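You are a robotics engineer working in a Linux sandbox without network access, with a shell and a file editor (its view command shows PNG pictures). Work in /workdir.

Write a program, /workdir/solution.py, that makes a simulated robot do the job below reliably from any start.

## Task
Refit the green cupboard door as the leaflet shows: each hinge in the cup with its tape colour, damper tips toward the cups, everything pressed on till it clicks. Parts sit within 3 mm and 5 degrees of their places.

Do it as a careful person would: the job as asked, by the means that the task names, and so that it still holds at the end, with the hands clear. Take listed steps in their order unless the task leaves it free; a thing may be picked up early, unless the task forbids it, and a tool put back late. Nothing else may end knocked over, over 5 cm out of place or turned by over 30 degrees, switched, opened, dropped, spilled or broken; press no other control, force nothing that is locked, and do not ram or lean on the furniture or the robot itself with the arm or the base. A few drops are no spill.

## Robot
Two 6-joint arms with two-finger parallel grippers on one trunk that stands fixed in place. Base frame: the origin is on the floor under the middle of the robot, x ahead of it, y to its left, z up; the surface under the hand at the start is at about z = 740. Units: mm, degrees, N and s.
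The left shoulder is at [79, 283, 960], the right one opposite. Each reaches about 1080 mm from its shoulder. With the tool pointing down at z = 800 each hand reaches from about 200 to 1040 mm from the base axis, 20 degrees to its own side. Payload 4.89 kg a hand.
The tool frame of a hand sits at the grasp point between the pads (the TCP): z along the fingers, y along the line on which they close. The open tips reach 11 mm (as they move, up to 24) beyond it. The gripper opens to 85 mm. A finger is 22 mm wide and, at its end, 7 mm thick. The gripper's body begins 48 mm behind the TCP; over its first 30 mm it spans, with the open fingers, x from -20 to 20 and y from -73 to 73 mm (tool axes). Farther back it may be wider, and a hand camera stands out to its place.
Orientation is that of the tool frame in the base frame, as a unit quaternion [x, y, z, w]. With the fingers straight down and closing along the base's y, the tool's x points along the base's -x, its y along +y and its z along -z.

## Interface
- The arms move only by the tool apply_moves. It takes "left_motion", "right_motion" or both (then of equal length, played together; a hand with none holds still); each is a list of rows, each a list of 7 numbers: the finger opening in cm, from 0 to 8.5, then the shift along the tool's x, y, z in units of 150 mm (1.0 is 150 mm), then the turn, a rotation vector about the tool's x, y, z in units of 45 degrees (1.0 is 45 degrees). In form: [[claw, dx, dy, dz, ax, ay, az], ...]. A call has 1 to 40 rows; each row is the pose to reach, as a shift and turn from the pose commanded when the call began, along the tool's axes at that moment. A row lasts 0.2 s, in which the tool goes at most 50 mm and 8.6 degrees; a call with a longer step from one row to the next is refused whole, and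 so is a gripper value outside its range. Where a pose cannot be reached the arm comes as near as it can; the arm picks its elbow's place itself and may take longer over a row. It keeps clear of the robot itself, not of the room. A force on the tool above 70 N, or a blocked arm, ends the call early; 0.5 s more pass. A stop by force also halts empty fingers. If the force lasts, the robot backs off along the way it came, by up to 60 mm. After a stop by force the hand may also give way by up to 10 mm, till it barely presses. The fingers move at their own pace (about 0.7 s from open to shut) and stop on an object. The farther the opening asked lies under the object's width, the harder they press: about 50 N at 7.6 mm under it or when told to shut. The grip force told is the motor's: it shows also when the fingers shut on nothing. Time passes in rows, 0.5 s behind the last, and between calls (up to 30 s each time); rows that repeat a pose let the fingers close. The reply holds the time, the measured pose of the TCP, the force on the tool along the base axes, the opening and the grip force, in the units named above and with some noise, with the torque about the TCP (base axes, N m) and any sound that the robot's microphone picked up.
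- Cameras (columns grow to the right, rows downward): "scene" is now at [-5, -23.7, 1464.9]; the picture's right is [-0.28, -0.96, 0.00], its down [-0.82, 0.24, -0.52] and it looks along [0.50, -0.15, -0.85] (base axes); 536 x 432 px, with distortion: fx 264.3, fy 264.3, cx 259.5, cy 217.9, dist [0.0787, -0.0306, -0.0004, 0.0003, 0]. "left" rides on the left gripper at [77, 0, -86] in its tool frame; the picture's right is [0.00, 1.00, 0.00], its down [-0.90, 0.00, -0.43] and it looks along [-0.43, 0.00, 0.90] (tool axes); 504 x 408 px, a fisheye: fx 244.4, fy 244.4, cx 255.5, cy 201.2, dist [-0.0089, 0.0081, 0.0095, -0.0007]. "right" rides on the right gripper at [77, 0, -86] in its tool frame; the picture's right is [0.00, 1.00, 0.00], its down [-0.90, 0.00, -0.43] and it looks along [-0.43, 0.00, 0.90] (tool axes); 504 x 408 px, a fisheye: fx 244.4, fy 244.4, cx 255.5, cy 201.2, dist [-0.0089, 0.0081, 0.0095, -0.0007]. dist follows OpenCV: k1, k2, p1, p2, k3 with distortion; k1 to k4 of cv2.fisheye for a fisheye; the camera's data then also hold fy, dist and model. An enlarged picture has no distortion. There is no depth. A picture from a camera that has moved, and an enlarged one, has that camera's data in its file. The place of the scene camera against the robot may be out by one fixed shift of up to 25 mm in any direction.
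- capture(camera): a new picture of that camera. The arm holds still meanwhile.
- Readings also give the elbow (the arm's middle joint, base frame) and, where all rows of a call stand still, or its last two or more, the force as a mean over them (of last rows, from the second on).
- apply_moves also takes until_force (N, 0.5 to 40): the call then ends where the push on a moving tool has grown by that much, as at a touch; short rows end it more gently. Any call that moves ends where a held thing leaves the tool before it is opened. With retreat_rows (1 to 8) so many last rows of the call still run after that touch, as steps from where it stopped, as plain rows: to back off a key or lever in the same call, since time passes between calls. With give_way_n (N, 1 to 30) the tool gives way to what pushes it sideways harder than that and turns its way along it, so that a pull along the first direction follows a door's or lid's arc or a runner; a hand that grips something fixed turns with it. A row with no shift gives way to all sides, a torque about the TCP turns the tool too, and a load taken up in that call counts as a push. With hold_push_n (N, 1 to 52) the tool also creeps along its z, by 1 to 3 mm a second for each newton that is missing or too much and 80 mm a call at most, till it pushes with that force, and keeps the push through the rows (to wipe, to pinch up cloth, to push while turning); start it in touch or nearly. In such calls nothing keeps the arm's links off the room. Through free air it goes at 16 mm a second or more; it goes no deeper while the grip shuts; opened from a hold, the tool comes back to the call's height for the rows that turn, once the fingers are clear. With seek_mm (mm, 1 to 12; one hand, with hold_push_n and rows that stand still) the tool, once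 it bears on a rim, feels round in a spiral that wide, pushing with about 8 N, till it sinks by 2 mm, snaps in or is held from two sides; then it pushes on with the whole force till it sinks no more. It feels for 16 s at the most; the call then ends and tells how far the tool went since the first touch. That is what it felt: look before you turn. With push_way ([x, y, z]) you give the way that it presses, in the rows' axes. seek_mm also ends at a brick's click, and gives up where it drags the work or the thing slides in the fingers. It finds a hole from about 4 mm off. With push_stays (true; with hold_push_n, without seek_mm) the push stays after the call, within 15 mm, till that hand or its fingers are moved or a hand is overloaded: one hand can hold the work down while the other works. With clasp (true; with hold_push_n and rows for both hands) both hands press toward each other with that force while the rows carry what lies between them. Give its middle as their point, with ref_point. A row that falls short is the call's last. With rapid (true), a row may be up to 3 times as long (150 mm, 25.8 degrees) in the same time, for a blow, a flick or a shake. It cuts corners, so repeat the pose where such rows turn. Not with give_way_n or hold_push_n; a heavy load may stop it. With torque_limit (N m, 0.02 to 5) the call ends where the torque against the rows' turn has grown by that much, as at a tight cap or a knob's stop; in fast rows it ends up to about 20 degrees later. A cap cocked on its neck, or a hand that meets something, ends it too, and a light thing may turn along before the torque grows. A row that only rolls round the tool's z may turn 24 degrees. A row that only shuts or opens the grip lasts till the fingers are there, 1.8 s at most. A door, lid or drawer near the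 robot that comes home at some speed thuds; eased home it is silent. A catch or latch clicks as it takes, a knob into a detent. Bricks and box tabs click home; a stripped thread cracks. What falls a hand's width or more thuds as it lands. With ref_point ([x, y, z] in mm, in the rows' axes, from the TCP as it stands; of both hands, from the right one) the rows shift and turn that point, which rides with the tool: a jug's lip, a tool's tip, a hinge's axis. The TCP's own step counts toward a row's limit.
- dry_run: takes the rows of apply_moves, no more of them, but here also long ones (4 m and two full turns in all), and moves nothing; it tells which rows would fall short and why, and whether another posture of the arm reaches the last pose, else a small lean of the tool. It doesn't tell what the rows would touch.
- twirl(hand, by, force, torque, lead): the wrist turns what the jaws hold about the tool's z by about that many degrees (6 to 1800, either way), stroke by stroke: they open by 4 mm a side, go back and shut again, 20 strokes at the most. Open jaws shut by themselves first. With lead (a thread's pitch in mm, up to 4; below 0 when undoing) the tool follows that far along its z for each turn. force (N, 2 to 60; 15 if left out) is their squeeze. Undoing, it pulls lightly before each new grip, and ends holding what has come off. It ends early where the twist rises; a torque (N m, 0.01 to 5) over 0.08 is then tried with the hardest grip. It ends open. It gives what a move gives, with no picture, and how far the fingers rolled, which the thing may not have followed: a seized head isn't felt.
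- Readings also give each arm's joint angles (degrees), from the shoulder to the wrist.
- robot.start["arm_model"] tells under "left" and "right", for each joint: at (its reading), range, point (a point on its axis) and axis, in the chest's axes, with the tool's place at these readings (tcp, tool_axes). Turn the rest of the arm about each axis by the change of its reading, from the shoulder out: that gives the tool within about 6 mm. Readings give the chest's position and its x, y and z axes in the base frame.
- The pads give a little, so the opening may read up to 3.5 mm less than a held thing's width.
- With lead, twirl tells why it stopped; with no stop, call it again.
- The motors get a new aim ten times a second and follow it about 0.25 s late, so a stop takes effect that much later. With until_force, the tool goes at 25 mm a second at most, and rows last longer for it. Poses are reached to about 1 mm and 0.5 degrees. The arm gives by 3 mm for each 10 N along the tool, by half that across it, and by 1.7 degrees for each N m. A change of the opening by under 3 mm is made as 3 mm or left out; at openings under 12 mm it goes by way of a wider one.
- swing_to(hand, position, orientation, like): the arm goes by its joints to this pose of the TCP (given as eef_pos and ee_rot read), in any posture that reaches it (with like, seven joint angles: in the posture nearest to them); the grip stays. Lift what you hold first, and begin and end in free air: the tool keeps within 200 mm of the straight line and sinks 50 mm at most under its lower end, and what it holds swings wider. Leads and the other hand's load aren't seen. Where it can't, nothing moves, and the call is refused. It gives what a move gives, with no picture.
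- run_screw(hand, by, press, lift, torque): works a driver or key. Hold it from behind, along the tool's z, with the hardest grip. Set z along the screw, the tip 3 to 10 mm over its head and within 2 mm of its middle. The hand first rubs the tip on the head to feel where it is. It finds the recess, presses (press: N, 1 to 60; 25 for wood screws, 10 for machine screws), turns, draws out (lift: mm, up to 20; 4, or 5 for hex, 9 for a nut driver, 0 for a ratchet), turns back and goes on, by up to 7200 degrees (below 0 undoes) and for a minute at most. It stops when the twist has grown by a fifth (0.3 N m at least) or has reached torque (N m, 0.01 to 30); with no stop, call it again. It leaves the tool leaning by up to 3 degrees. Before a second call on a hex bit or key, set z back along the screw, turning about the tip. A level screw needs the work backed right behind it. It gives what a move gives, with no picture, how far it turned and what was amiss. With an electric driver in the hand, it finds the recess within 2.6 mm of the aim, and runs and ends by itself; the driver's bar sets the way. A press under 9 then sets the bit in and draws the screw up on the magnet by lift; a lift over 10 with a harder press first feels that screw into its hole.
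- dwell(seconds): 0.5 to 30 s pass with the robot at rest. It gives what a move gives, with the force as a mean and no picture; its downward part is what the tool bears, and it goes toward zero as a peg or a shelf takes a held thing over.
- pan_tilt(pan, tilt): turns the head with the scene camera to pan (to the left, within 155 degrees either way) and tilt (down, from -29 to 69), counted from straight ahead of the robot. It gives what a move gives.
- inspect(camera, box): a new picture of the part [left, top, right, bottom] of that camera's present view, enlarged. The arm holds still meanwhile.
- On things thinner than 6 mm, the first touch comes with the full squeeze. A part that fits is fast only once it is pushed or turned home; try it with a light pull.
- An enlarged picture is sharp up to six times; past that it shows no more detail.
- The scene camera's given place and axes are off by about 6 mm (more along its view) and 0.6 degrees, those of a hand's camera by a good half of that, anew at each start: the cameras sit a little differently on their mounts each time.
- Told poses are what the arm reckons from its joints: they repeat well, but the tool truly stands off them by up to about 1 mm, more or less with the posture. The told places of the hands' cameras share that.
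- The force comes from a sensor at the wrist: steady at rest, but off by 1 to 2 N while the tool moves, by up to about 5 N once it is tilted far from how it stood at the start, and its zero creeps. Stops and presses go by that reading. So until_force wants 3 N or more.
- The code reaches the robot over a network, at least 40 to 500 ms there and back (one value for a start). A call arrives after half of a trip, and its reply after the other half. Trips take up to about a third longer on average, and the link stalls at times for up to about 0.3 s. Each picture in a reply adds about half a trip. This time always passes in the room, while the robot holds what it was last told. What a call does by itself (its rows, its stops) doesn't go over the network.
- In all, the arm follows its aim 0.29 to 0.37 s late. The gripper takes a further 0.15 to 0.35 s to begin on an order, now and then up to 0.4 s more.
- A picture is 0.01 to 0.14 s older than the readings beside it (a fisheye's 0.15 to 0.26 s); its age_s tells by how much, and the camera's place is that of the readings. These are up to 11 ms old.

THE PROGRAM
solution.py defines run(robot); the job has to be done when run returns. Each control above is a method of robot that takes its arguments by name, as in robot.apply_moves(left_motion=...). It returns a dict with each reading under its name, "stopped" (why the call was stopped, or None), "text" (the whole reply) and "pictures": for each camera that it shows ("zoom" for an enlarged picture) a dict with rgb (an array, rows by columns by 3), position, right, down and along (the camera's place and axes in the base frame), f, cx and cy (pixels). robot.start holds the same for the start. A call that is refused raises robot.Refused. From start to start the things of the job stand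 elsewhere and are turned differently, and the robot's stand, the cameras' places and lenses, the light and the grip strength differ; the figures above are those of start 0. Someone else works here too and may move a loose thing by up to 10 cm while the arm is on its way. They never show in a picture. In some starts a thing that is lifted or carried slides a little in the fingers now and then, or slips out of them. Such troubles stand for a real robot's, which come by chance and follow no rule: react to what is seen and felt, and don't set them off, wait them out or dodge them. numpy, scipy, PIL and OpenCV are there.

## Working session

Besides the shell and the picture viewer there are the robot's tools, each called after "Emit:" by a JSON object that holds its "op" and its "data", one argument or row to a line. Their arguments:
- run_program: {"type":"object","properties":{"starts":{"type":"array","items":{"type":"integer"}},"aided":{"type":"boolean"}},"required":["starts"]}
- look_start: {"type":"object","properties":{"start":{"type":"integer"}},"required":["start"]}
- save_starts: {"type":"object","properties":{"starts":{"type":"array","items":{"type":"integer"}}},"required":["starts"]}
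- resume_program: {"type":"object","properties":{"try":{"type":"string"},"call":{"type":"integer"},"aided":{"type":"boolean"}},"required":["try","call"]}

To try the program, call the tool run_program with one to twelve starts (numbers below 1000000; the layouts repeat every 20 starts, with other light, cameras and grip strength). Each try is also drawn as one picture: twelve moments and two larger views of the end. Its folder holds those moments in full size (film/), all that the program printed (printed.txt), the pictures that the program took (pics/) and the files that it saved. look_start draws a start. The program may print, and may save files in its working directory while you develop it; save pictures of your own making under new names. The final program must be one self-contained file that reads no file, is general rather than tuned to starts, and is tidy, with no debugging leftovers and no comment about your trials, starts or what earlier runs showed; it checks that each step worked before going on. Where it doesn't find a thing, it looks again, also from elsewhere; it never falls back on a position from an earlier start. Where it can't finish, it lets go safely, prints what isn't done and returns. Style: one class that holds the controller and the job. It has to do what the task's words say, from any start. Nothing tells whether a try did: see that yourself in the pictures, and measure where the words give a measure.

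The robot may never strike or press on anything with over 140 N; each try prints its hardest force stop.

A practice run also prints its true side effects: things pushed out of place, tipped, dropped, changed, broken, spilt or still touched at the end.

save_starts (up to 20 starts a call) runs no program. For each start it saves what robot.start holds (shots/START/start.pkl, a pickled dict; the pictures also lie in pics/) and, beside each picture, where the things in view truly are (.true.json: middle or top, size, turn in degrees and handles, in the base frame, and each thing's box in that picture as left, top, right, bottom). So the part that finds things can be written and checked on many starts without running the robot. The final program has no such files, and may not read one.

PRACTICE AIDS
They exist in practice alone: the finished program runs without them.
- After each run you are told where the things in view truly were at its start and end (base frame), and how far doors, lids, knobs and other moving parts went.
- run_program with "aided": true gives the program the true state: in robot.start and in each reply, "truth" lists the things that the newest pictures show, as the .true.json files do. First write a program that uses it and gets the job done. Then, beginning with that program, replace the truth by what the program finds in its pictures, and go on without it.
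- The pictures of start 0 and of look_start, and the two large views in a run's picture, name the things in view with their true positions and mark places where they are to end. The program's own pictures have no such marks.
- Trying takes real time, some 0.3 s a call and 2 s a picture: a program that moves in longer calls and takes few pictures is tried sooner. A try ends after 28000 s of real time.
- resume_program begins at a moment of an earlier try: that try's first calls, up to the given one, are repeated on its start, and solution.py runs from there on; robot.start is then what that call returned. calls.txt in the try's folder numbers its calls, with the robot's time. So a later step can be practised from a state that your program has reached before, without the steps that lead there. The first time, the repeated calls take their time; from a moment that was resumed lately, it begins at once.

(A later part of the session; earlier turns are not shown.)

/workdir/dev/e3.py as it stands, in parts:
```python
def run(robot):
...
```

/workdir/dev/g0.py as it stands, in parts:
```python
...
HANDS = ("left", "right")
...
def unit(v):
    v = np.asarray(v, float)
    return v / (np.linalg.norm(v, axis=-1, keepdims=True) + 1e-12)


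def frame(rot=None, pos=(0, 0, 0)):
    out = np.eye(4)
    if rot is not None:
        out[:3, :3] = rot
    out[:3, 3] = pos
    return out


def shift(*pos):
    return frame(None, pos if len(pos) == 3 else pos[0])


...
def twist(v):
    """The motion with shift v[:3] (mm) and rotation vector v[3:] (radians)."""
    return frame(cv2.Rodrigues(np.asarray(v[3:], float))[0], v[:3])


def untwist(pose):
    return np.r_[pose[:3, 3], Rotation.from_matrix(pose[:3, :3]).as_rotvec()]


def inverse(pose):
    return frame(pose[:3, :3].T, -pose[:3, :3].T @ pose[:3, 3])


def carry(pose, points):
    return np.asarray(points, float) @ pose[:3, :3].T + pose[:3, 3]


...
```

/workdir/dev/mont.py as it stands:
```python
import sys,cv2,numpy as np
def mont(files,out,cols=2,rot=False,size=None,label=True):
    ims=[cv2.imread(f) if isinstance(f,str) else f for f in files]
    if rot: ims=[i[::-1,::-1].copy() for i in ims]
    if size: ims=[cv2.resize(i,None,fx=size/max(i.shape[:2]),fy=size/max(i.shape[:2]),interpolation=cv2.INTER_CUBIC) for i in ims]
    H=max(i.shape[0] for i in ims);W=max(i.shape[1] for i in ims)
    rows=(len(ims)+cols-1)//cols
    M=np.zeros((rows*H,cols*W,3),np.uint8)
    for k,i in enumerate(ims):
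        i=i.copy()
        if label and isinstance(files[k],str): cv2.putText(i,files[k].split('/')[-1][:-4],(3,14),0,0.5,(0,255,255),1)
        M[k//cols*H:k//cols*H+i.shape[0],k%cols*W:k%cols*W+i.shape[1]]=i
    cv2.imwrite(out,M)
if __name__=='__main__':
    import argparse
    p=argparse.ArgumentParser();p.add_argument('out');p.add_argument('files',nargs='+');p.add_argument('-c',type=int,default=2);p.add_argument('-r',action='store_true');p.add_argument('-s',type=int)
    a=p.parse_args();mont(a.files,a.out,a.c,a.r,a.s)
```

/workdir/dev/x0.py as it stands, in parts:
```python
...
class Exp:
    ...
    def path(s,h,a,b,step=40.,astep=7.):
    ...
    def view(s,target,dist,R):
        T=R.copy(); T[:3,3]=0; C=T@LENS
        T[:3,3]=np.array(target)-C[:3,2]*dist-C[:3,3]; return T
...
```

Emit:
{"op": "run_program", "data": {
  "starts": [0,5],
  "aided": true
}}

```text
start 0: the program ran to its end; ended at 203 s after 97 calls; force stops 0; side effects: kd damper0 is still touched; picture: runs/006_start0/film.png
truly, at the start (base frame, mm): blue taped hinge middle [561.0, 136.0, 766.0], turned -86.0 degrees; yellow taped hinge middle [291.0, -402.0, 754.0], turned -3.0 degrees; flange cover middle [472.0, 246.0, 745.0], turned 135.0 degrees; flange cover middle [540.0, -490.0, 751.0], turned -143.0 degrees; hinge damper middle [312.0, 212.0, 756.0], turned -137.0 degrees; hinge damper middle [320.0, -555.0, 752.0], turned -171.0 degrees; arm cover middle [405.0, 159.0, 757.0], turned 137.0 degrees; arm cover middle [380.0, -359.0, 751.0], turned 115.0 degrees; door buffer middle [273.0, -169.0, 747.0], turned 25.0 degrees; door buffer middle [618.0, -220.0, 747.0], turned -24.0 degrees; green cupboard door middle [425.0, -130.0, 761.0], turned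 -90.0 degrees; leaflet middle [778.0, -215.0, 873.0], turned -90.0 degrees; fittings board middle [444.0, 149.0, 752.0], turned -88.0 degrees; fittings board middle [455.0, -415.0, 752.0], turned -90.0 degrees
truly, at the end (base frame, mm): blue taped hinge middle [561.0, 136.0, 766.0], turned -86.0 degrees; yellow taped hinge middle [291.0, -402.0, 754.0], turned -3.0 degrees; flange cover middle [472.0, 246.0, 745.0], turned 135.0 degrees; flange cover middle [540.0, -490.0, 751.0], turned -143.0 degrees; hinge damper middle [314.0, 213.0, 757.0], turned -137.0 degrees; hinge damper middle [320.0, -555.0, 752.0], turned -171.0 degrees; arm cover middle [405.0, 159.0, 757.0], turned 137.0 degrees; arm cover middle [380.0, -359.0, 751.0], turned 115.0 degrees; door buffer middle [273.0, -169.0, 747.0], turned 25.0 degrees; door buffer middle [618.0, -220.0, 747.0], turned -24.0 degrees; green cupboard door middle [425.0, -129.0, 761.0], turned -90.0 degrees; fittings board middle [444.0, 149.0, 752.0], turned -88.0 degrees; knurled piston nut middle [490.0, -830.0, 875.0], turned -90.0 degrees; brass gland middle [490.0, -830.0, 855.0], turned -90.0 degrees; blue packing ring middle [490.0, -830.0, 843.0], turned -90.0 degrees; leather packing ring middle [490.0, -830.0, 832.0], turned -90.0 degrees
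ed; the commanded pose now lies on the row's line, as far along as the tool got
50 [425.0, -130.5, 792.1] [0.1, -0.1, 0.8] 50.0
STOP stopped in row 8 (left hand): the force on the tool changed by as much as was asked; the commanded pose now lies on the row's line, as far along as the tool got
25 [425.1, -130.3, 795.0] [0.4, 0.2, 0.5] 24.8
STOP stopped in row 8 (left hand): the force on the tool changed by as much as was asked; the commanded pose now lies on the row's line, as far along as the tool got
0 [425.2, -130.2, 794.9] [-0.1, 0.1, 0.4] 0.0
time_s: 167.3
left_eef_pos: [425.2, -130.2, 794.9]
left_ee_rot: [-0.001, 1.0, -0.002, 0.002]
left_ft_force: [-0.1, 0.1, 0.4]
left_wrist_torque: [0.01, -0.04, 0.02]
left_finger_gap: 0.0
left_grasp_force: 40.2
left_joint angles: [44.7, 36.9, 0.0, 95.3, 132.5, 90.0, 44.9]
left_elbow: [236.0, 236.0, 1299.9]
right_eef_pos: [420.7, -639.9, 1080.4]
right_ee_rot: [-0.001, 1.0, 0.001, 0.001]
right_ft_force: [-0.3, 0.2, -0.4]
right_wrist_torque: [-0.02, -0.04, 0.01]
right_finger_gap: 85.3
right_grasp_force: 0.0
right_joint angles: [-50.0, -11.9, 0.0, 109.7, 97.8, 89.8, -50.1]
right_elbow: [9.0, -347.9, 1375.9]
left joints allow a turn about the tool's z of: [220.0, -130.0]
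chest position: [0.1, 0.1, 960.0]
chest axes: [[1.0, 0.0, 0.0], [0.0, 1.0, 0.0], [0.0, 0.0, 1.0]]
head pan, tilt: [-16.3, 58.6]
stopped in row 8 (left hand): the force on the tool changed by as much as was asked; the commanded pose now lies on the row's line, as far along as the tool got
STOP stopped in row 9 (left hand): the force on the tool changed by as much as was asked; the commanded pose now lies on the row's line, as far along as the tool got
20 [425.2, -79.6, 797.6] [0.0, -0.2, -0.1] 14.0
STOP stopped in row 10 (left hand): the force on the tool changed by as much as was asked; the commanded pose now lies on the row's line, as far along as the tool got
45 [424.3, -80.2, 796.0] [0.6, -1.1, -1.1] 14.0
STOP stopped in row 10 (left hand): the force on the tool changed by as much as was asked; the commanded pose now lies on the row's line, as far along as the tool got
-45 [424.4, -79.8, 796.1] [0.1, 0.7, 2.3] 14.0
STOP stopped in row 2 (left hand): the force on the tool changed by as much as was asked; the commanded pose now lies on the row's line, as far along as the tool got
-70 [425.0, -79.4, 815.7] [1.1, 0.7, 3.6] 14.0
STOP stopped in row 2 (left hand): the arm was blocked (forearm on something outside); the commanded pose is now the measured one

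start 5: the program ran to its end; ended at 83 s after 47 calls; force stops 0; side effects: none; picture: runs/006_start5/film.png
truly, at the start (base frame, mm): blue taped hinge middle [610.0, 310.0, 751.0], turned 93.0 degrees; yellow taped hinge middle [595.0, -409.0, 761.0], turned -81.0 degrees; flange cover middle [444.0, 166.0, 755.0], turned 23.0 degrees; flange cover middle [339.0, -358.0, 751.0], turned 123.0 degrees; hinge damper middle [323.0, 152.0, 752.0], turned -128.0 degrees; hinge damper middle [437.0, -373.0, 762.0], turned 91.0 degrees; arm cover middle [331.0, 275.0, 747.0], turned -104.0 degrees; arm cover middle [703.0, -285.0, 747.0], turned 21.0 degrees; door buffer middle [440.0, 284.0, 747.0], turned 164.0 degrees; door buffer middle [338.0, -10.0, 747.0], turned 41.0 degrees; green cupboard door middle [475.0, -80.0, 761.0], turned -90.0 degrees; leaflet middle [816.0, 18.0, 873.0], turned -102.0 degrees; fittings board middle [507.0, 196.0, 752.0], turned -88.0 degrees; fittings board middle [505.0, -365.0, 752.0], turned -90.0 degrees
truly, at the end (base frame, mm): blue taped hinge middle [610.0, 310.0, 751.0], turned 93.0 degrees; yellow taped hinge middle [595.0, -409.0, 761.0], turned -81.0 degrees; flange cover middle [444.0, 166.0, 755.0], turned 23.0 degrees; flange cover middle [339.0, -358.0, 751.0], turned 123.0 degrees; hinge damper middle [323.0, 152.0, 752.0], turned -128.0 degrees; hinge damper middle [437.0, -373.0, 762.0], turned 91.0 degrees; arm cover middle [331.0, 275.0, 747.0], turned -104.0 degrees; arm cover middle [703.0, -285.0, 747.0], turned 21.0 degrees; door buffer middle [440.0, 284.0, 747.0], turned 164.0 degrees; door buffer middle [338.0, -10.0, 747.0], turned 41.0 degrees; fittings board middle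 [507.0, 196.0, 752.0], turned -88.0 degrees; green cupboard door middle [475.0, -80.0, 761.0], turned -90.0 degrees; leaflet middle [816.0, 18.0, 873.0], turned -102.0 degrees
0, 98.8, 128.8, 89.9, 105.2] [ 25.3  30.3  98.7 128.7  89.9 105.2]
   mount [ 0.95  0.89 -0.52 -0.01 -0.02  0.04] 16
left 3 [ 0.04  0.03  0.18 -0.16 -0.01 -0.14] [26.1, 30.7, 0.0, 98.1, 128.8, 90.1, -53.8] [ 26.1  30.7  98.1 128.9  90.1 -53.8]
   mount [-0.45  0.03 -0.78  0.04 -0.1  -0.01] 23
left 4 [0.26 0.18 0.38 0.   0.   0.13] [25.7, 30.0, 0.0, 99.3, 129.3, 90.0, 165.6] [ 25.7  30.   99.2 129.2  90.  165.6]
   mount [ 0.23  1.11 -0.14 -0.04 -0.03  0.07] 31
left 5 [ 0.9   0.    0.3  -0.11 -0.23  0.  ] [27.2, 21.9, 0.0, 99.1, 121.2, 90.2, 27.2] [ 27.2  21.9  99.2 121.2  90.2  27.2]
   mount [ 0.27 -0.06 -0.7   0.04 -0.    0.01] 38
left 6 [-0.1  -0.25  0.03  0.06  0.35 -0.  ] [32.4, 40.8, 0.0, 79.1, 104.5, 104.0, 33.6] [ 32.4  40.8  79.1 104.5 103.9  33.5]
   mount [ 0.7  -0.31 -0.69 -0.05  0.06  0.06] 40
left 7 [-0.14 -0.25 -0.86  0.1  -0.2  -0.03] [17.6, 29.3, 0.0, 99.5, 123.6, 81.7, 57.2] [ 17.6  29.3  99.5 123.6  81.7  57.3]
   mount [ 0.77  0.17 -0.73  0.03 -0.02  0.13] 43
right 0 [ 0.61  0.5   1.5   0.16  0.18 -0.2 ] [8.6, 33.5, 0.0, 87.7, 96.3, 86.5, 7.6] [ 8.6 33.6 87.6 96.3 86.5  7.6]
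   mount [-0.47 -0.12  0.79  0.01  0.03  0.08] 62
right 1 [ 0.35 -0.1  -1.05 -0.09 -0.21  0.24] [11.7, 18.9, 0.0, 121.5, 150.5, 92.0, 11.7] [ 11.7  18.9 121.5 150.5  92.   11.7]
   mount [-0.18  0.2   1.48  0.05 -0.05  0.  ] 65
right 2 [-0.03 -0.42  0.98 -0.24  0.1  -0.1 ] [11.0, 21.8, 0.0, 112.7, 134.3, 90.0, -69.1] [ 11.   21.8 112.7 134.2  90.  -69.1]
   mount [-0.32 -0.32  1.43 -0.04 -0.02  0.05] 69
right 3 [-0.04 -0.09 -0.42 -0.16 -0.01  0.02] [10.2, 21.2, 0.0, 113.5, 134.8, 90.0, 90.2] [ 10.2  21.2 113.5 134.9  90.   90.2]
   mount [ 0.4   0.57  1.36  0.04 -0.11  0.01] 75
right 4 [-0.3  -0.91 -0.32  0.04 -0.11  0.12] [10.5, 20.9, 0.0, 113.9, 134.8, 90.1, 150.6] [ 10.5  20.9 113.9 134.6  90.  150.6]
   mount [ 0.42  0.39  1.36 -0.    0.02  0.05] 78
right 5 [-0.4  -0.8   0.2   0.34 -0.23 -0.  ] [11.3, 11.4, 0.0, 113.5, 125.0, 90.3, 11.3] [ 11.3  11.4 113.5 125.1  90.4  11.3]
   mount [-0.21  0.33  1.26  0.13  0.05  0.07] 84
right 6 [-0.41  0.67  0.45 -0.3   0.25 -0.04] [-1.1, 22.0, 0.0, 114.6, 130.9, 69.8, -1.3] [ -1.1  22.  114.6 130.9  69.8  -1.3]
   mount [-0.03  0.3   1.15  0.01 -0.04  0.1 ] 86
right 7 [ 0.64  0.38 -0.12 -0.05 -0.13 -0.04] [17.0, 28.4, 0.0, 99.7, 119.0, 93.8, -22.7] [ 17.   28.4  99.8 119.1  93.8 -22.7]
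   mount [-0.27  0.3   1.15  0.06  0.03  0.13] 89
['stopped', 'text', '3.66 times; it has an f, cx and cy of its own', 'truth', 'pictures']
```

```bash
cd /workdir; R=runs/006_start0; grep -n "^85" $R/printed.txt; python3 dev/mont.py /tmp/a.png $R/grip_[abdc]0.png $R/grip_[abdc]1.png -c 4 -r
```

```text
35:85 [425.0, -130.3, 782.0] [-0.8, -0.4, 1.6] 84.8
```

View /tmp/a.png

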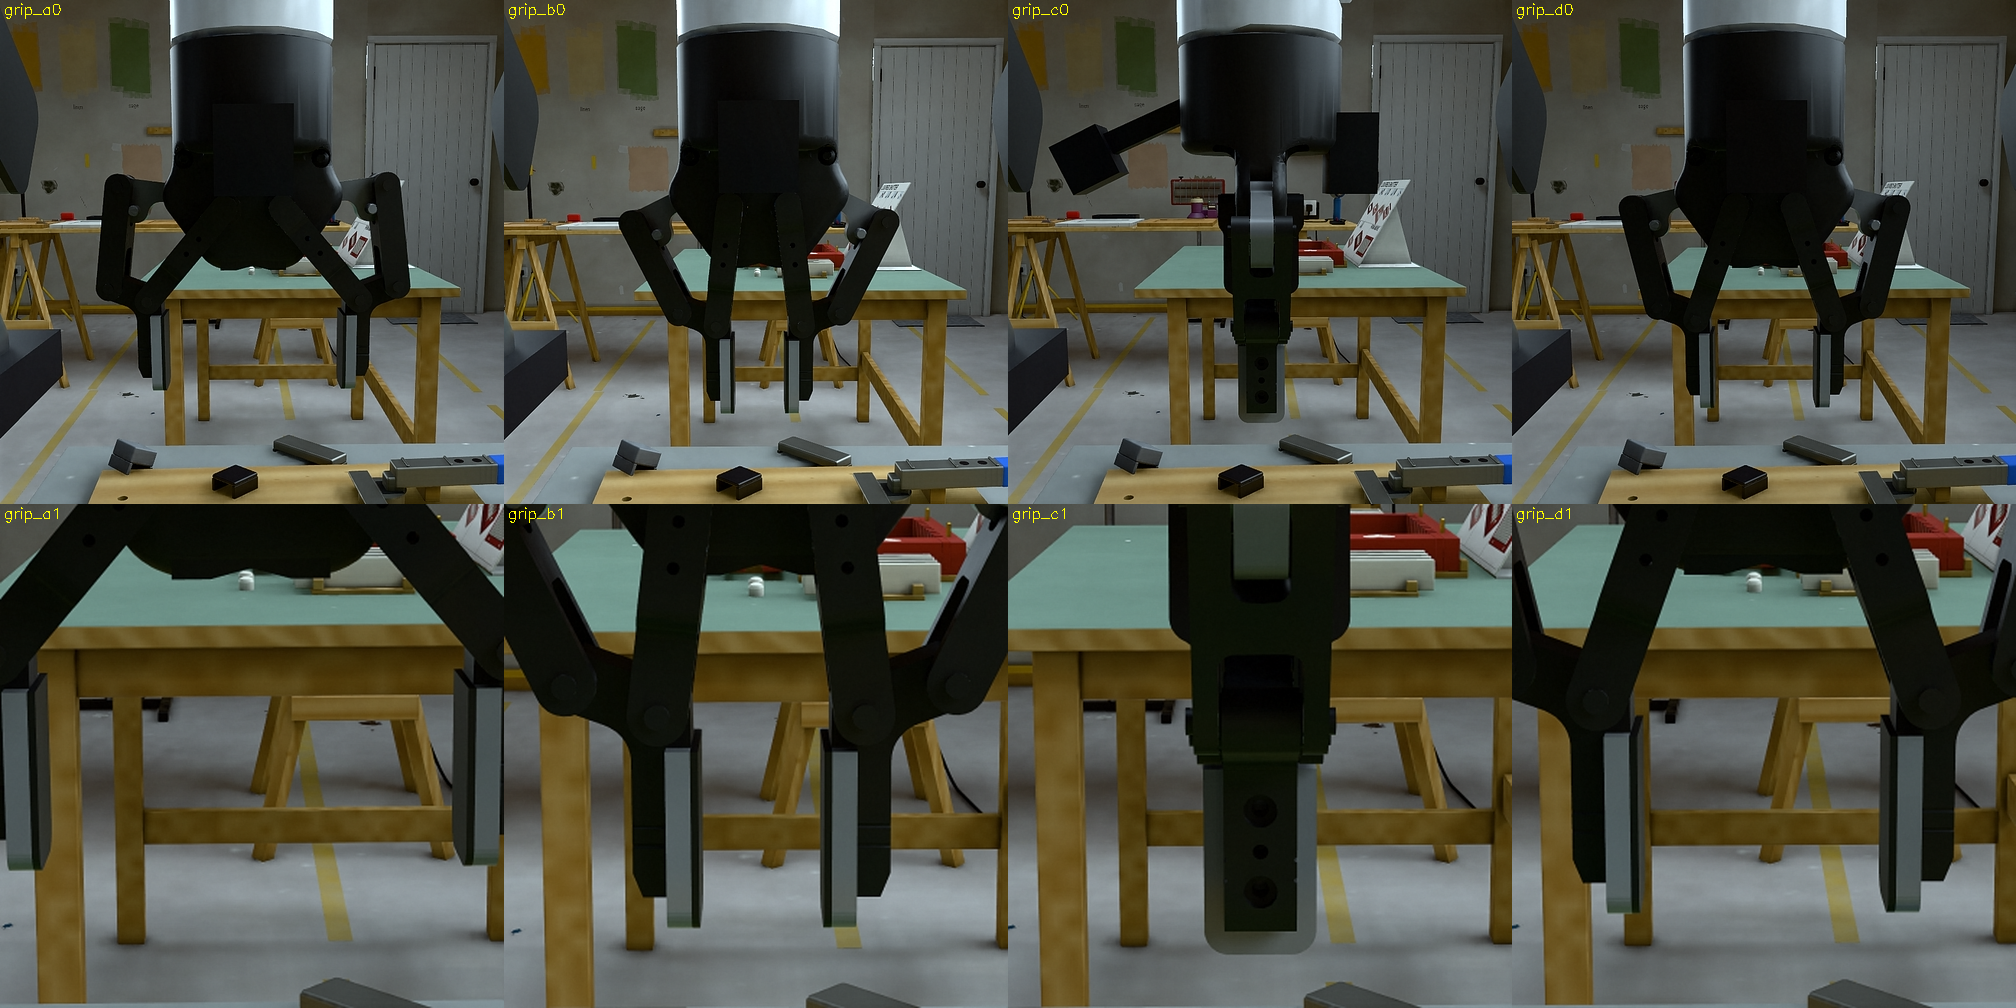

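```bash
cd /workdir; cat > dev/g1.py <<'E'


# ---------------------------------------------------------------- solids and their edges

def edge_rows(points, tangent, first, second, radius=0.0, side=0.0):
    """Edge samples: point, tangent, the two face normals, rounding radius, side of a cylinder."""
    columns = [np.broadcast_to(c, points.shape) for c in (points, tangent, first, second)]
    return np.column_stack(columns + [np.full(len(points), radius), np.full(len(points), side)])


def between(a, b, spacing):
    count = max(1, int(np.linalg.norm(np.subtract(b, a)) / spacing + 0.37))
    return np.asarray(a, float) + np.outer((np.arange(count) + 0.5) / count, np.subtract(b, a))


def box(xs, ys, zs, rounding=0.0, spacing=2.0):
    low, high = np.sort(np.array([xs, ys, zs], float), axis=1).T
    middle, half = (low + high) / 2, (high - low) / 2
    inner, rows = half - rounding, []
    for k in range(3):
        along, first, second = np.roll(np.eye(3), -k, axis=0)
        for a, b in itertools.product((-1, 1), repeat=2):
            centre = middle + (a * first + b * second) * inner
            points = between(centre - along * inner, centre + along * inner, spacing)
            rows.append(edge_rows(points, along, a * first, b * second, rounding))
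    planes = np.column_stack([np.vstack([np.eye(3), -np.eye(3)]), np.r_[high, -low] - 0.2 * rounding])
    return Record(edges=np.vstack(rows), planes=planes, middle=middle, half=half)


def circle(centre, axis, radius, spacing):
    count = max(10, int(2 * np.pi * radius / spacing + 0.37))
    angles = np.arange(count) * 2 * np.pi / count
    first = np.roll(axis, 1)
    outward = np.outer(np.cos(angles), first) + np.outer(np.sin(angles), np.cross(axis, first))
    return np.asarray(centre, float) + radius * outward, outward


def lathe(origin, axis, profile, spacing=2.0):
    """A convex round solid; profile lists (place along the axis, radius) in rising order."""
    origin, profile = np.asarray(origin, float), np.asarray(profile, float)
    slopes = unit(np.diff(profile, axis=0)[:, ::-1] * [-1, 1])
    normals, rows = np.vstack([[-1, 0], slopes, [1, 0]]), []
    for k, (place, radius) in enumerate(profile):
        points, outward = circle(origin + place * axis, axis, radius, spacing)
        first, second = (n[0] * axis + n[1] * outward for n in normals[k:k + 2])
        rows.append(edge_rows(points, np.cross(axis, outward), first, second))
        if k and radius == profile[k - 1, 1]:
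            points = between(origin + profile[k - 1, 0] * axis, origin + place * axis, spacing)
            rows += [edge_rows(points, axis, axis, axis, radius, side) for side in (-1, 1)]
    radius, (low, high) = profile[:, 1].max(), profile[[0, -1], 0]
    walls = np.vstack([circle(origin, axis, 1, 0.5)[1], axis, -axis])
    planes = np.column_stack([walls, walls @ origin + np.r_[[0.97 * radius] * (len(walls) - 2), high, -low]])
    return Record(edges=np.vstack(rows), planes=planes, middle=origin + axis * (low + high) / 2,
                  half=radius * (1 - axis) + axis * (high - low) / 2)


def disc(centre, radius, spacing=2.0):
    """The rim of a hole or spot on a face that looks along z."""
    points, outward = circle(centre, Z, radius, spacing)
    return edge_rows(points, np.cross(Z, outward), Z, Z)


def shape(solids, marks=()):
    """Convex solids and flat marks, put together."""
    edges = [s.edges for s in solids] + list(marks)
    middles, halves = np.array([s.middle for s in solids]), np.array([s.half for s in solids])
    signs = np.array(list(itertools.product((-1, 1), repeat=3)))
    corners = (middles[:, None] + halves[:, None] * signs).reshape(-1, 3)
    return Record(edges=np.vstack(edges), owner=np.repeat(np.arange(len(edges)), [len(e) for e in edges]),
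                  planes=np.vstack([s.planes for s in solids]),
                  firsts=np.cumsum([0] + [len(s.planes) for s in solids[:-1]]),
                  middles=middles, halves=halves, corners=corners,
                  centre=(corners.min(0) + corners.max(0)) / 2, size=np.ptp(corners, axis=0))


def ray_hits(body, points, eye):
    """For each point and solid: does the solid lie between the point and the eye?"""
    rays = eye - points
    points = points + 0.15 * unit(rays)
    room, rate = body.planes[:, 3] - points @ body.planes[:, :3].T, rays @ body.planes[:, :3].T
    cross = room / np.where(np.abs(rate) < 1e-9, 1e-9, rate)
    enter = np.maximum.reduceat(np.where(rate <= -1e-9, cross, 0), body.firsts, axis=1)
    leave = np.minimum.reduceat(np.where(rate > -1e-9, cross, 1), body.firsts, axis=1)
    return np.maximum(enter, 0) < leave


def edge_points(rows, eye):
    """Where the edge samples appear from the eye, which of them face it, and which are creases."""
    points, tangent, first, second = rows[:, 0:3], rows[:, 3:6], rows[:, 6:9], rows[:, 9:12]
    radius, side = rows[:, 12], rows[:, 13]
    sight = eye - points
    facing = (first * sight).sum(1) > 0, (second * sight).sum(1) > 0
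    crease = facing[0] & facing[1] & (side == 0)
    across, middle = unit(np.cross(tangent, sight)), unit(first + second)
    across *= np.where(side == 0, np.sign((across * middle).sum(1)), side)[:, None]
    points = points + radius[:, None] * np.where(crease[:, None], middle, across)
    return points, facing[0] | facing[1] | (side != 0), crease & (radius > 0)


def visible_edges(body, eye, screens=()):
    """Index, place and softness of the edge samples seen from the eye (in the body's frame)."""
    points, facing, soft = edge_points(body.edges, eye)
    index = np.flatnonzero(facing)
    hits = ray_hits(body, points[index], eye)
    index = index[~(hits & (body.owner[index, None] != np.arange(hits.shape[1]))).any(1)]
    for other, to_other in screens:
        index = index[~ray_hits(other, carry(to_other, points[index]), carry(to_other, eye)).any(1)]
    return index, points[index], soft[index]


# ---------------------------------------------------------------- pictures

def project(view, points):
    """Pixels of points that are given in the camera's frame."""
    return view.f * points[..., :2] / np.maximum(points[..., 2:], 1.0) + view.centre


def in_picture(view, pixels, margin=0):
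    height, width = view.rgb.shape[:2]
    return ((pixels >= margin) & (pixels <= np.array([width, height]) - 1 - margin)).all(-1)


def sample(image, pixels):
    pixels = pixels.astype(np.float32)
    return cv2.remap(image, pixels[..., 0], pixels[..., 1], cv2.INTER_LINEAR, borderMode=cv2.BORDER_REPLICATE)


def match_edges(view, body, to_camera, reach, screens=()):
    """Looks for each visible model edge in the picture, up to `reach` mm to either side."""
    eye = inverse(to_camera)[:3, 3]
    index, points, soft = visible_edges(body, eye, screens)
    pixels = project(view, carry(to_camera, points))
    heading = project(view, carry(to_camera, points + 0.1 * body.edges[index, 3:6])) - pixels
    scale = view.f / np.linalg.norm(points - eye, axis=1)
    keep = in_picture(view, pixels, 3) & (np.linalg.norm(heading, axis=1) > 0.02 * scale)
    if keep.sum() < 4:
        return None
    index, points, soft, pixels, scale = index[keep], points[keep], soft[keep], pixels[keep], scale[keep].mean()
    tangent = unit(heading[keep])
    normal = tangent[:, ::-1] * [1, -1]
    span = max(reach * scale, 1.6)
    stride = max(0.6, span / 20)
    steps = np.arange(-int(span / stride) - 3, int(span / stride) + 4) * stride
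    line = pixels[:, None] + steps[:, None] * normal[:, None]
    image = view.smooth if stride < 1.2 else cv2.GaussianBlur(view.smooth, (0, 0), 0.6 * stride)
    profile = sum(sample(image, line + k * tangent[:, None]).astype(np.float32) for k in (-1.5, 0, 1.5)) / 3
    slope = np.linalg.norm(profile[:, 2:] - profile[:, :-2], axis=2) / (2 * min(stride, 1.0))
    contrast = (slope / (profile[:, 1:-1].mean(2) + 45))[:, 1:-1]
    before, here, after = slope[:, :-2], slope[:, 1:-1], slope[:, 2:]
    strength = np.where((here >= before) & (here > after), contrast ** 2 / (contrast ** 2 + 0.035 ** 2), 0)
    steps = steps[2:-2]
    best = np.argmax(strength * np.exp(-0.7 * (steps / span) ** 2), axis=1)
    pick = lambda a: a[np.arange(len(best)), best]
    bend = np.minimum(pick(before) - 2 * pick(here) + pick(after), -1e-6)
    offset = steps[best] + stride * np.clip(0.5 * (pick(before) - pick(after)) / bend, -0.5, 0.5)
    return Record(view=view, index=index, points=points, soft=soft, normal=normal, scale=scale,
                  found=pixels + offset[:, None] * normal, strength=pick(strength), miss=offset / scale,
                  weight=pick(strength) * np.where(soft, 0.15, 1.0))


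def misses(match, to_camera):
    """How far, in mm, the model's edge points lie from the edges found for them."""
    pixels = project(match.view, carry(to_camera, match.points))
    return ((pixels - match.found) * match.normal).sum(1) / match.scale


def robust_step(residuals, size, weight, width, stiffness):
    """One reweighted Gauss-Newton solution of residuals(step) = 0; returns it with its normal matrix."""
    base = residuals(np.zeros(size))
    slopes = np.column_stack([(residuals(1e-4 * e) - base) / 1e-4 for e in np.eye(size)])
    step = np.zeros(size)
    for spread in (2.5 * width, 1.5 * width, width, width):
        w = weight / (1 + ((base + slopes @ step) / spread) ** 2) ** 2
        normal = slopes.T @ (slopes * w[:, None]) + stiffness[0]
        step = np.linalg.solve(normal, stiffness[1] - slopes.T @ (w * base))
    return step, normal
E
cat > dev/lib.py <<'E'
import pickle,glob,sys,json,time,os
sys.path.insert(0,'/workdir/dev')
from mont import mont
np.set_printoptions(precision=2,suppress=True,linewidth=170)
def load(f):
    z=pickle.load(open(f,'rb'))
    R=np.array([z['right'],z['down'],z['along']]).T
    R=Rotation.from_matrix(R).as_matrix()
    v=Record(rgb=z['rgb'],f=z['f'],centre=np.array([z['cx'],z['cy']]),told=frame(R,z['position']),hand=z.get('hand'),raw=z,name=f)
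    v.smooth=cv2.GaussianBlur(z['rgb'],(0,0),0.8); v.pose=v.told
    return v
def draw(v,items,scale=1.0,gain=True):
    im=v.rgb[:,:,::-1].copy()
    if gain: im=(255*(im/255.)**0.7).astype(np.uint8)
    im=cv2.resize(im,None,fx=scale,fy=scale,interpolation=cv2.INTER_CUBIC)
    for body,pose in items:
        T=inverse(v.pose)@pose
        i,p,soft=visible_edges(body,inverse(T)[:3,3])
        for q,s in zip((project(v,carry(T,p))+.5)*scale-.5,soft):
            if abs(q).max()<5000: cv2.circle(im,(int(q[0]*16),int(q[1]*16)),16,(0,255,255) if s else (0,0,255),-1,cv2.LINE_AA,4)
    return im
def deg(T): return untwist(T)*[1,1,1,57.296,57.296,57.296]
def backproject(v,uv,z):
    d=v.pose[:3,:3]@np.r_[(np.array(uv)-v.centre)/v.f,1]; return v.pose[:3,3]+d*(z-v.pose[2,3])/d[2]
E
cat > /tmp/t.py <<'E'
for f in('g0','g1','lib'): exec(open(f'dev/{f}.py').read())
LENS = frame(Rotation.from_matrix(np.array([[0,1,0],[-0.9028,0,-0.43],[-0.43,0,0.9028]]).T).as_matrix(),(77,0,-86))
for run in('006_start0','006_start5'):
  for h in HANDS:
    V=[load(f) for f in sorted(glob.glob(f'runs/{run}/cal*_{h}_*.pkl'))]
    def res(x): return np.concatenate([untwist(inverse(v.told)@shift(x[6:9])@v.raw['tool'][h]@LENS@twist(x[:6]))*[1,1,1,57,57,57] for v in V])
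    r=least_squares(res,np.zeros(9)); print(run,h,r.x*[1,1,1,57,57,57,1,1,1],r.fun.reshape(-1,6).std(0))
V=[load(f) for f in sorted(glob.glob(f'runs/006_start0/cal*_left_*.pkl'))]
mont([v.rgb[:,:,::-1] for v in V],'/tmp/a.png',6,size=300)
for v in V[-3:]+V[:1]:
    g=cv2.cvtColor(v.rgb,cv2.COLOR_RGB2GRAY); m=((v.rgb[...,1].astype(int)-v.rgb[...,0])<2).astype(np.uint8)
    for c in cv2.findContours(m,cv2.RETR_LIST,cv2.CHAIN_APPROX_NONE)[0]:
        if len(c)>40:
            P=np.array([backproject(v,q,771) for q in c[:,0]])[:,:2].astype(np.float32); (cx,cy),(a,b),_=cv2.fitEllipse(P)
            if abs(a-b)<2: print(v.name,np.array([cx-425,cy+130,a,b]))
E
python3 /tmp/t.py
```

```text
006_start0 left [ 0.04  0.09  0.15 -0.02  0.06 -0.   -0.35 -0.38  0.7 ] [0.2  0.25 0.15 0.12 0.07 0.07]
006_start0 right [ 0.09  0.41 -0.3   0.02  0.08 -0.02  0.27  0.17 -0.32] [0.34 0.25 0.13 0.1  0.13 0.08]
006_start5 left [ 0.11  0.23 -0.04  0.02 -0.02  0.07 -0.63  0.39  0.58] [0.16 0.14 0.23 0.05 0.05 0.04]
006_start5 right [ 0.07 -0.17  1.91  0.03 -0.01  0.05  0.2  -0.34  0.78] [0.14 0.26 0.19 0.06 0.05 0.04]
runs/006_start0/calb_left_0.pkl [-88.73 150.61   6.85   6.93]
runs/006_start0/calb_left_0.pkl [-93.63 186.71   1.69   2.47]
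runs/006_start0/calb_left_0.pkl [-112.08  198.3     1.26    2.31]
runs/006_start0/calb_left_0.pkl [-113.84  118.1     1.01    2.37]
runs/006_start0/calb_left_0.pkl [-122.    197.33    1.53    1.75]
runs/006_start0/calb_left_0.pkl [-126.16  118.69    1.13    2.24]
runs/006_start0/calb_left_0.pkl [-128.09  140.56    1.64    2.09]
runs/006_start0/calb_left_0.pkl [-128.38  150.74    1.57    2.7 ]
runs/006_start0/calb_left_0.pkl [-128.73  142.94    1.57    2.51]
runs/006_start0/calb_left_0.pkl [-128.13  174.23    1.92    3.03]
runs/006_start0/calb_left_0.pkl [-129.9   136.58    1.04    2.4 ]
runs/006_start0/calb_left_0.pkl [-129.86  171.12    1.36    2.79]
runs/006_start0/calb_left_0.pkl [-130.18  151.31    2.26    3.18]
runs/006_start0/calb_left_0.pkl [-128.91  134.06    4.04    5.76]
runs/006_start0/calb_left_0.pkl [-129.89  147.85    2.73    2.92]
runs/006_start0/calb_left_0.pkl [-129.47  144.8     3.4     4.34]
runs/006_start0/calb_left_0.pkl [-130.24  153.98    1.33    3.18]
runs/006_start0/calb_left_0.pkl [-131.9   175.26    1.38    2.14]
runs/006_start0/calb_left_0.pkl [-132.24  155.18    1.04    2.25]
runs/006_start0/calb_left_0.pkl [-132.12  152.17    1.37    1.78]
runs/006_start0/calb_left_0.pkl [-131.69  127.52    2.19    3.15]
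runs/006_start0/calb_left_0.pkl [-131.66  131.97    1.98    3.19]
runs/006_start0/calb_left_1.pkl [ 77.11 -79.76   8.99   9.08]
runs/006_start0/calb_left_1.pkl [  77.04 -128.81    9.      9.03]
runs/006_start0/calb_left_1.pkl [  86.97 -104.3    36.74   36.79]
runs/006_start0/calb_left_2.pkl [ -56.38 -200.78    1.38    3.11]
runs/006_start0/calb_left_2.pkl [ -59.04 -202.67    1.94    2.73]
runs/006_start0/calb_left_2.pkl [ -66.45 -204.04    1.55    2.2 ]
runs/006_start0/calb_left_2.pkl [ -88.74 -148.53    6.85    6.91]
runs/006_start0/calb_left_2.pkl [ -96.73 -186.73    1.79    2.48]
runs/006_start0/calb_left_2.pkl [-100.91 -197.59    1.31    2.53]
runs/006_start0/calb_left_2.pkl [-101.88 -193.65    1.6     2.06]
runs/006_start0/calb_left_2.pkl [-102.63 -195.65    1.27    2.5 ]
runs/006_start0/calb_left_2.pkl [-102.82 -190.7     2.14    3.43]
runs/006_start0/calb_left_2.pkl [-104.19 -194.15    1.68    1.98]
runs/006_start0/calb_left_2.pkl [-105.69 -193.      1.69    2.13]
runs/006_start0/calb_left_2.pkl [-106.88 -195.42    1.23    2.35]
runs/006_start0/calb_left_2.pkl [-106.96 -186.54    1.78    2.72]
runs/006_start0/calb_left_2.pkl [-113.61 -189.12    1.55    2.34]
runs/006_start0/calb_left_2.pkl [-115.52 -192.43    1.25    2.74]
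runs/006_start0/calb_left_2.pkl [-115.46 -198.68    1.72    2.72]
runs/006_start0/calb_left_2.pkl [-117.23 -183.44    1.77    2.83]
runs/006_start0/calb_left_2.pkl [-117.77 -195.32    1.77    2.64]
runs/006_start0/calb_left_2.pkl [-118.81 -183.47    1.39    2.  ]
runs/006_start0/calb_left_2.pkl [-118.56 -176.79    2.06    2.66]
runs/006_start0/calb_left_2.pkl [-119.22 -179.57    2.04    2.62]
runs/006_start0/calb_left_2.pkl [-119.51 -193.71    1.72    2.35]
runs/006_start0/calb_left_2.pkl [-121.02 -120.93    1.13    2.61]
runs/006_start0/calb_left_2.pkl [-120.44 -177.66    2.04    2.84]
runs/006_start0/calb_left_2.pkl [-120.78 -198.36    1.6     2.23]
runs/006_start0/calb_left_2.pkl [-121.76 -187.17    1.78    2.96]
runs/006_start0/calb_left_2.pkl [-122.71 -193.2     1.49    2.96]
runs/006_start0/calb_left_2.pkl [-122.8  -195.92    2.5     2.98]
runs/006_start0/calb_left_2.pkl [-123.87 -188.36    1.46    2.28]
runs/006_start0/calb_left_2.pkl [-123.79 -199.06    1.48    2.01]
runs/006_start0/calb_left_2.pkl [-124.27 -180.68    1.44    1.93]
runs/006_start0/calb_left_2.pkl [-126.93 -178.54    1.35    2.28]
runs/006_start0/calb_left_2.pkl [-127.24 -182.21    1.65    2.  ]
runs/006_start0/calb_left_2.pkl [-126.23 -198.06    3.19    4.29]
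runs/006_start0/calb_left_2.pkl [-127.79 -180.27    1.28    3.03]
runs/006_start0/calb_left_2.pkl [-128.82 -124.18    1.38    2.15]
runs/006_start0/calb_left_2.pkl [-128.2  -184.19    1.58    3.2 ]
runs/006_start0/calb_left_2.pkl [-129.58 -195.05    0.97    2.74]
runs/006_start0/calb_left_2.pkl [-130.48 -177.9     1.27    1.91]
runs/006_start0/calb_left_2.pkl [-130.85 -191.63    1.34    2.19]
runs/006_start0/calb_left_2.pkl [-132.04 -182.57    1.63    2.15]
runs/006_start0/calb_left_2.pkl [-131.7  -124.06    3.01    3.6 ]
runs/006_start0/calb_left_2.pkl [-132.5  -180.18    1.26    2.8 ]
runs/006_start0/calb_left_2.pkl [-131.01 -196.51    3.11    4.5 ]
runs/006_start0/cal_left_0.pkl [125.    83.49   2.02   2.33]
runs/006_start0/cal_left_0.pkl [122.66  91.79   1.75   1.95]
runs/006_start0/cal_left_0.pkl [121.07  82.94   1.48   2.28]
runs/006_start0/cal_left_0.pkl [120.65  90.05   1.71   2.57]
runs/006_start0/cal_left_0.pkl [118.91  75.62   1.22   2.66]
runs/006_start0/cal_left_0.pkl [119.13  88.43   1.1    2.88]
runs/006_start0/cal_left_0.pkl [118.6   80.16   2.28   2.75]
runs/006_start0/cal_left_0.pkl [117.31 109.94   1.77   3.31]
runs/006_start0/cal_left_0.pkl [117.23  74.52   1.66   2.28]
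runs/006_start0/cal_left_0.pkl [117.22  88.14   1.5    3.29]
runs/006_start0/cal_left_0.pkl [116.66  99.98   2.39   2.66]
runs/006_start0/cal_left_0.pkl [115.89 110.82   1.45   2.12]
runs/006_start0/cal_left_0.pkl [115.91  77.1    2.18   3.06]
runs/006_start0/cal_left_0.pkl [115.34  90.17   2.81   4.03]
runs/006_start0/cal_left_0.pkl [115.21 105.91   2.22   2.46]
runs/006_start0/cal_left_0.pkl [116.29  69.43   2.36   4.27]
runs/006_start0/cal_left_0.pkl [115.59  80.76   3.13   4.07]
runs/006_start0/cal_left_0.pkl [114.38 100.3    1.9    2.53]
runs/006_start0/cal_left_0.pkl [114.65  71.5    2.47   3.19]
runs/006_start0/cal_left_0.pkl [114.08  74.3    1.41   2.45]
runs/006_start0/cal_left_0.pkl [113.85 110.25   1.88   3.04]
runs/006_start0/cal_left_0.pkl [113.26  88.08   1.62   1.83]
runs/006_start0/cal_left_0.pkl [111.81 105.09   1.42   2.33]
runs/006_start0/cal_left_0.pkl [114.71  93.73   6.58   7.99]
runs/006_start0/cal_left_0.pkl [112.2   80.73   2.29   3.24]
runs/006_start0/cal_left_0.pkl [111.79 100.02   1.6    2.36]
runs/006_start0/cal_left_0.pkl [76.53 81.6   8.99  9.07]
runs/006_start0/cal_left_0.pkl [ 76.6  130.46   9.03   9.11]
runs/006_start0/cal_left_0.pkl [ 86.44 106.01  36.67  36.71]
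```

View /tmp/a.png

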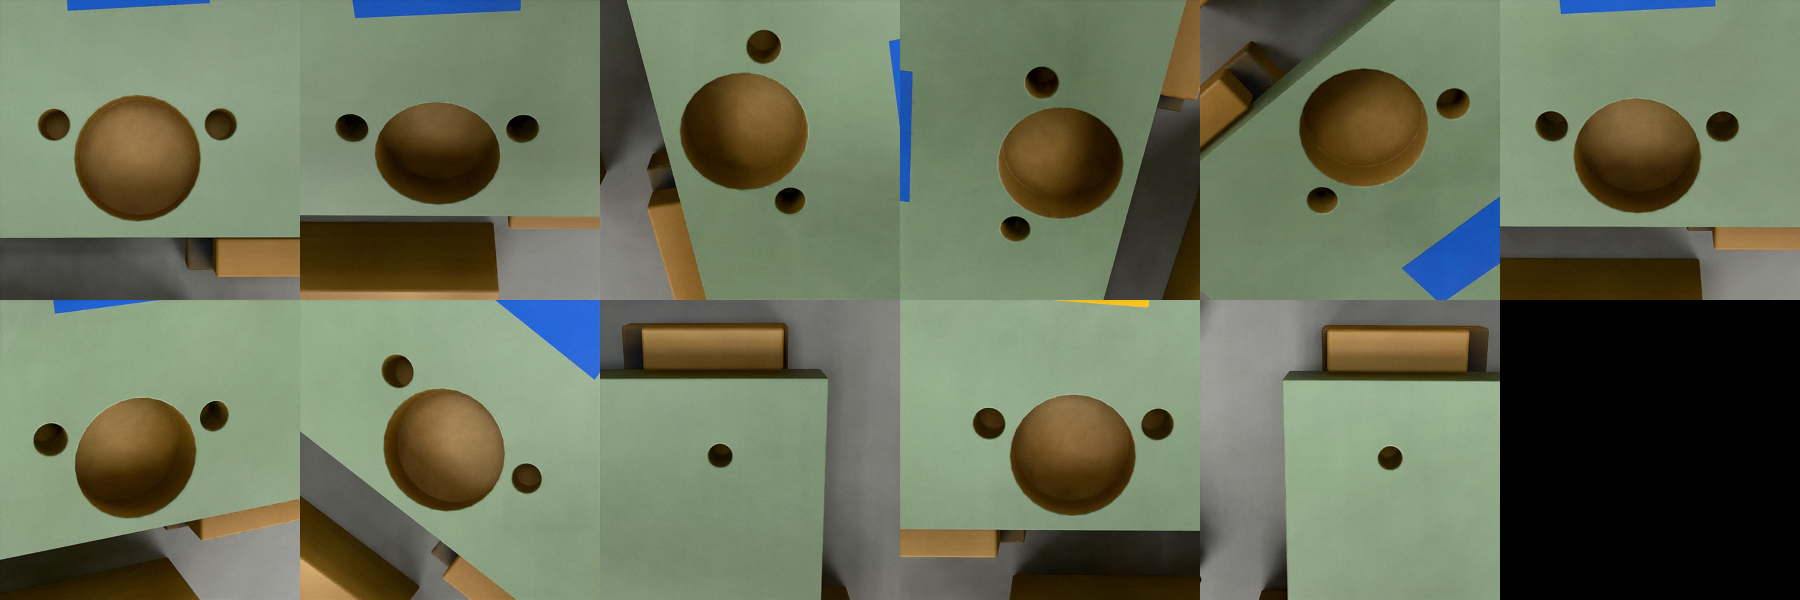

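```bash
cd /workdir; cat >> dev/lib.py <<'E'
def fit_general(build,x0,views,place,reaches,width=None,prior=None,verbose=False,soft=0.15):
    """build(x)->shape (or list), place(x,view)->model-to-camera"""
    x=np.array(x0,float); n=len(x)
    for reach in reaches:
        body=build(x)
        M=[(v,match_edges(v,body,place(x,v),reach,getattr(v,'screens',()))) for v in views]; M=[(v,m) for v,m in M if m]
        def res(d):
            b=build(x+d); out=[]
            for v,m in M:
                T=place(x+d,v); p=edge_points(b.edges[m.index],inverse(T)[:3,3])[0]
                out.append(((project(v,carry(T,p))-m.found)*m.normal).sum(1)/m.scale)
            return np.concatenate(out)
        w=np.concatenate([m.strength*np.where(m.soft,soft,1) for v,m in M])
        K=np.diag(prior if prior is not None else np.full(n,1e-3))
        d,N=robust_step(res,n,w,width or max(0.12,reach/3),(K,-K@(x-x0)))
        r=res(d); x=x+d
    return x,M,r,N
E
cat > /tmp/t.py <<'E'
for f in('g0','g1','lib'): exec(open(f'dev/{f}.py').read())
def door(d):
    cx,cy,cr,dx,dy,dr,bx,by,br=d
    marks=[]
    for s in(1,-1):
        marks+=[disc((cx,s*cy,0),cr),disc((dx,s*cy+dy,0),dr,1.5),disc((dx,s*cy-dy,0),dr,1.5),disc((bx,s*by,0),br,1.3)]
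    return shape([box((-110,110),(-180,180),(-19,0),0,6)],marks)
d0=[87,105,18,77.5,24,4.4,-88,150,3.4]
for run,D in(('006_start0',(425,-130,771)),('006_start5',(475,-80,771))):
  for h in HANDS:
    V=[load(f) for f in sorted(glob.glob(f'runs/{run}/cal*_{h}_*.pkl'))]
    place=lambda x,v: inverse(v.told@twist(x[6:12]))@shift(D)@twist(x[:6])
    x,M,r,N=fit_general(lambda x:door(d0),np.zeros(12),V,place,[5,3,2,1])
    x,M,r,N=fit_general(lambda x:door(x[12:]),np.r_[x,d0],V,place,[1,.6,.4])
    print(run,h,x[:12]*([1,1,1,57.3,57.3,57.3]*2),x[12:])
    print('   med miss',np.array([np.median(abs(m.miss[m.strength>.5])) for v,m in M]))
E
python3 /tmp/t.py
```

```text
006_start0 left [-0.36 -0.37  0.35 -0.04 -0.14  0.05 -0.74 -0.02  6.36 -0.17 -0.09 -0.22] [ 87.58 105.19  17.79  78.07  23.56   4.49 -88.04 149.54   3.48]
   med miss [0.19 0.06 0.09 0.13 0.08 0.04 0.07 0.05 0.16 0.07 0.13]
006_start0 right [ 0.12  0.52 -0.18  0.08 -0.07 -0.03  3.11  0.24 -4.58 -0.18 -0.3   0.32] [ 87.6  104.98  17.77  78.08  23.53   4.48 -87.52 149.97   3.48]
   med miss [0.05 0.09 0.05 0.03 0.04 0.03 0.14 0.22 0.19 0.03 0.09]
006_start5 left [-0.03  0.23  0.88 -0.11  0.79  0.09  0.29  2.98 -1.67 -0.09  0.12 -0.25] [ 87.11 105.3   18.02  77.44  23.86   4.5  -89.68 150.17   3.44]
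   med miss [0.1  0.1  0.05 0.12 0.08 0.05 0.23 0.13 0.15 0.03 0.26]
006_start5 right [  0.38  -0.73  -0.4   -0.    -0.19  -0.04   0.12   1.66 -10.01  -0.06  -0.14  -0.02] [ 87.53 105.15  17.72  78.02  23.55   4.42 -87.92 149.9    3.43]
   med miss [0.13 0.16 0.05 0.05 0.1  0.04 0.21 0.07 0.07 0.04 0.05]
```

```bash
cd /workdir; cat > /tmp/t.py <<'E'
for f in('g0','g1','lib'): exec(open(f'dev/{f}.py').read())
def door(d):
    cx,cy,cr,dx,dy,dr,bx,by,br=d
    marks=[]
    for s in(1,-1):
        marks+=[disc((cx,s*cy,0),cr),disc((dx,s*cy+dy,0),dr,1.5),disc((dx,s*cy-dy,0),dr,1.5),disc((bx,s*by,0),br,1.3)]
    return shape([box((-110,110),(-180,180),(-19,0),0,6)],marks)
B=door([87.5,105,17.75,78,23.5,4.47,-88,150,3.47])
for run,D in(('006_start0',(425,-130,771)),('006_start5',(475,-80,771))):
  for h in HANDS:
    V=[load(f) for f in sorted(glob.glob(f'runs/{run}/cal*_{h}_*.pkl'))]
    for k,v in enumerate(V): v.k=k
    place=lambda x,v: np.diag([1+x[12]/100,1+x[12]/100,1,1])@inverse(shift(x[13+3*v.k:16+3*v.k])@v.told@twist(x[6:12]))@shift(D)@twist(x[:6])
    for pf in(1e6,1e-3):
      pr=np.r_[[1e-3]*12,pf,[2.]*(3*len(V))]
      x,M,r,N=fit_general(lambda x:B,np.zeros(len(pr)),V,place,[7,5,3,2,1,.6,.4],prior=pr)
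      print(run,h,x[:12]*([1,1,1,57.3,57.3,57.3]*2),'f%%=%.2f'%x[12],'rms',x[13:].reshape(-1,3).std(0),np.median(abs(r)).round(3))
    if run[-1]=='0': print(x[13:].reshape(-1,3).T)
E
python3 /tmp/t.py
```

```text
006_start0 left [-0.3  -0.11  0.32  0.05  0.01  0.02 -0.73 -0.    6.71 -0.17 -0.1  -0.13] f%=0.00 rms [0.09 0.17 0.09] 0.043
006_start0 left [-0.3  -0.11  0.32  0.05  0.02  0.02 -0.73 -0.02  6.27 -0.18 -0.1  -0.13] f%=0.27 rms [0.09 0.17 0.08] 0.044
[[ 0.17 -0.   -0.05 -0.04  0.13 -0.02  0.02  0.06 -0.08 -0.18 -0.01]
 [-0.2   0.06 -0.04 -0.22  0.05  0.09  0.11 -0.04 -0.11  0.42 -0.12]
 [ 0.   -0.06 -0.07  0.23 -0.06 -0.01 -0.03  0.07  0.01 -0.09  0.01]]
006_start0 right [ 0.2   0.52 -0.05  0.05  0.04 -0.02  3.18 -0.03 -4.46 -0.26 -0.31  0.26] f%=0.00 rms [0.12 0.08 0.05] 0.043
006_start0 right [ 0.21  0.51 -0.05  0.05  0.05 -0.02  3.16 -0.04 -5.14 -0.27 -0.31  0.27] f%=0.38 rms [0.12 0.09 0.05] 0.042
[[ 0.01  0.04  0.07  0.01  0.06 -0.06  0.23 -0.18 -0.21 -0.04  0.08]
 [ 0.09 -0.16  0.02 -0.    0.03 -0.03 -0.07  0.19 -0.08  0.02 -0.01]
 [ 0.03  0.01 -0.08  0.07  0.05 -0.05  0.01 -0.07 -0.02 -0.01  0.06]]
006_start5 left [-0.6   0.48  0.22  0.04 -0.16  0.05  0.94  3.18  0.14 -0.15 -0.07 -0.17] f%=-0.00 rms [0.27 0.23 0.1 ] 0.048
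006_start5 left [-0.6   0.48  0.19  0.04 -0.18  0.05  0.93  3.2   0.58 -0.14 -0.06 -0.17] f%=-0.25 rms [0.26 0.23 0.1 ] 0.048
006_start5 right [  0.39  -0.82   0.11   0.03   0.    -0.06  -0.01   2.1  -10.25   0.05  -0.1   -0.05] f%=0.00 rms [0.11 0.13 0.04] 0.043
006_start5 right [  0.4   -0.82   0.12   0.02   0.01  -0.06  -0.02   2.09 -10.57   0.05  -0.1   -0.05] f%=0.17 rms [0.11 0.13 0.04] 0.043
```

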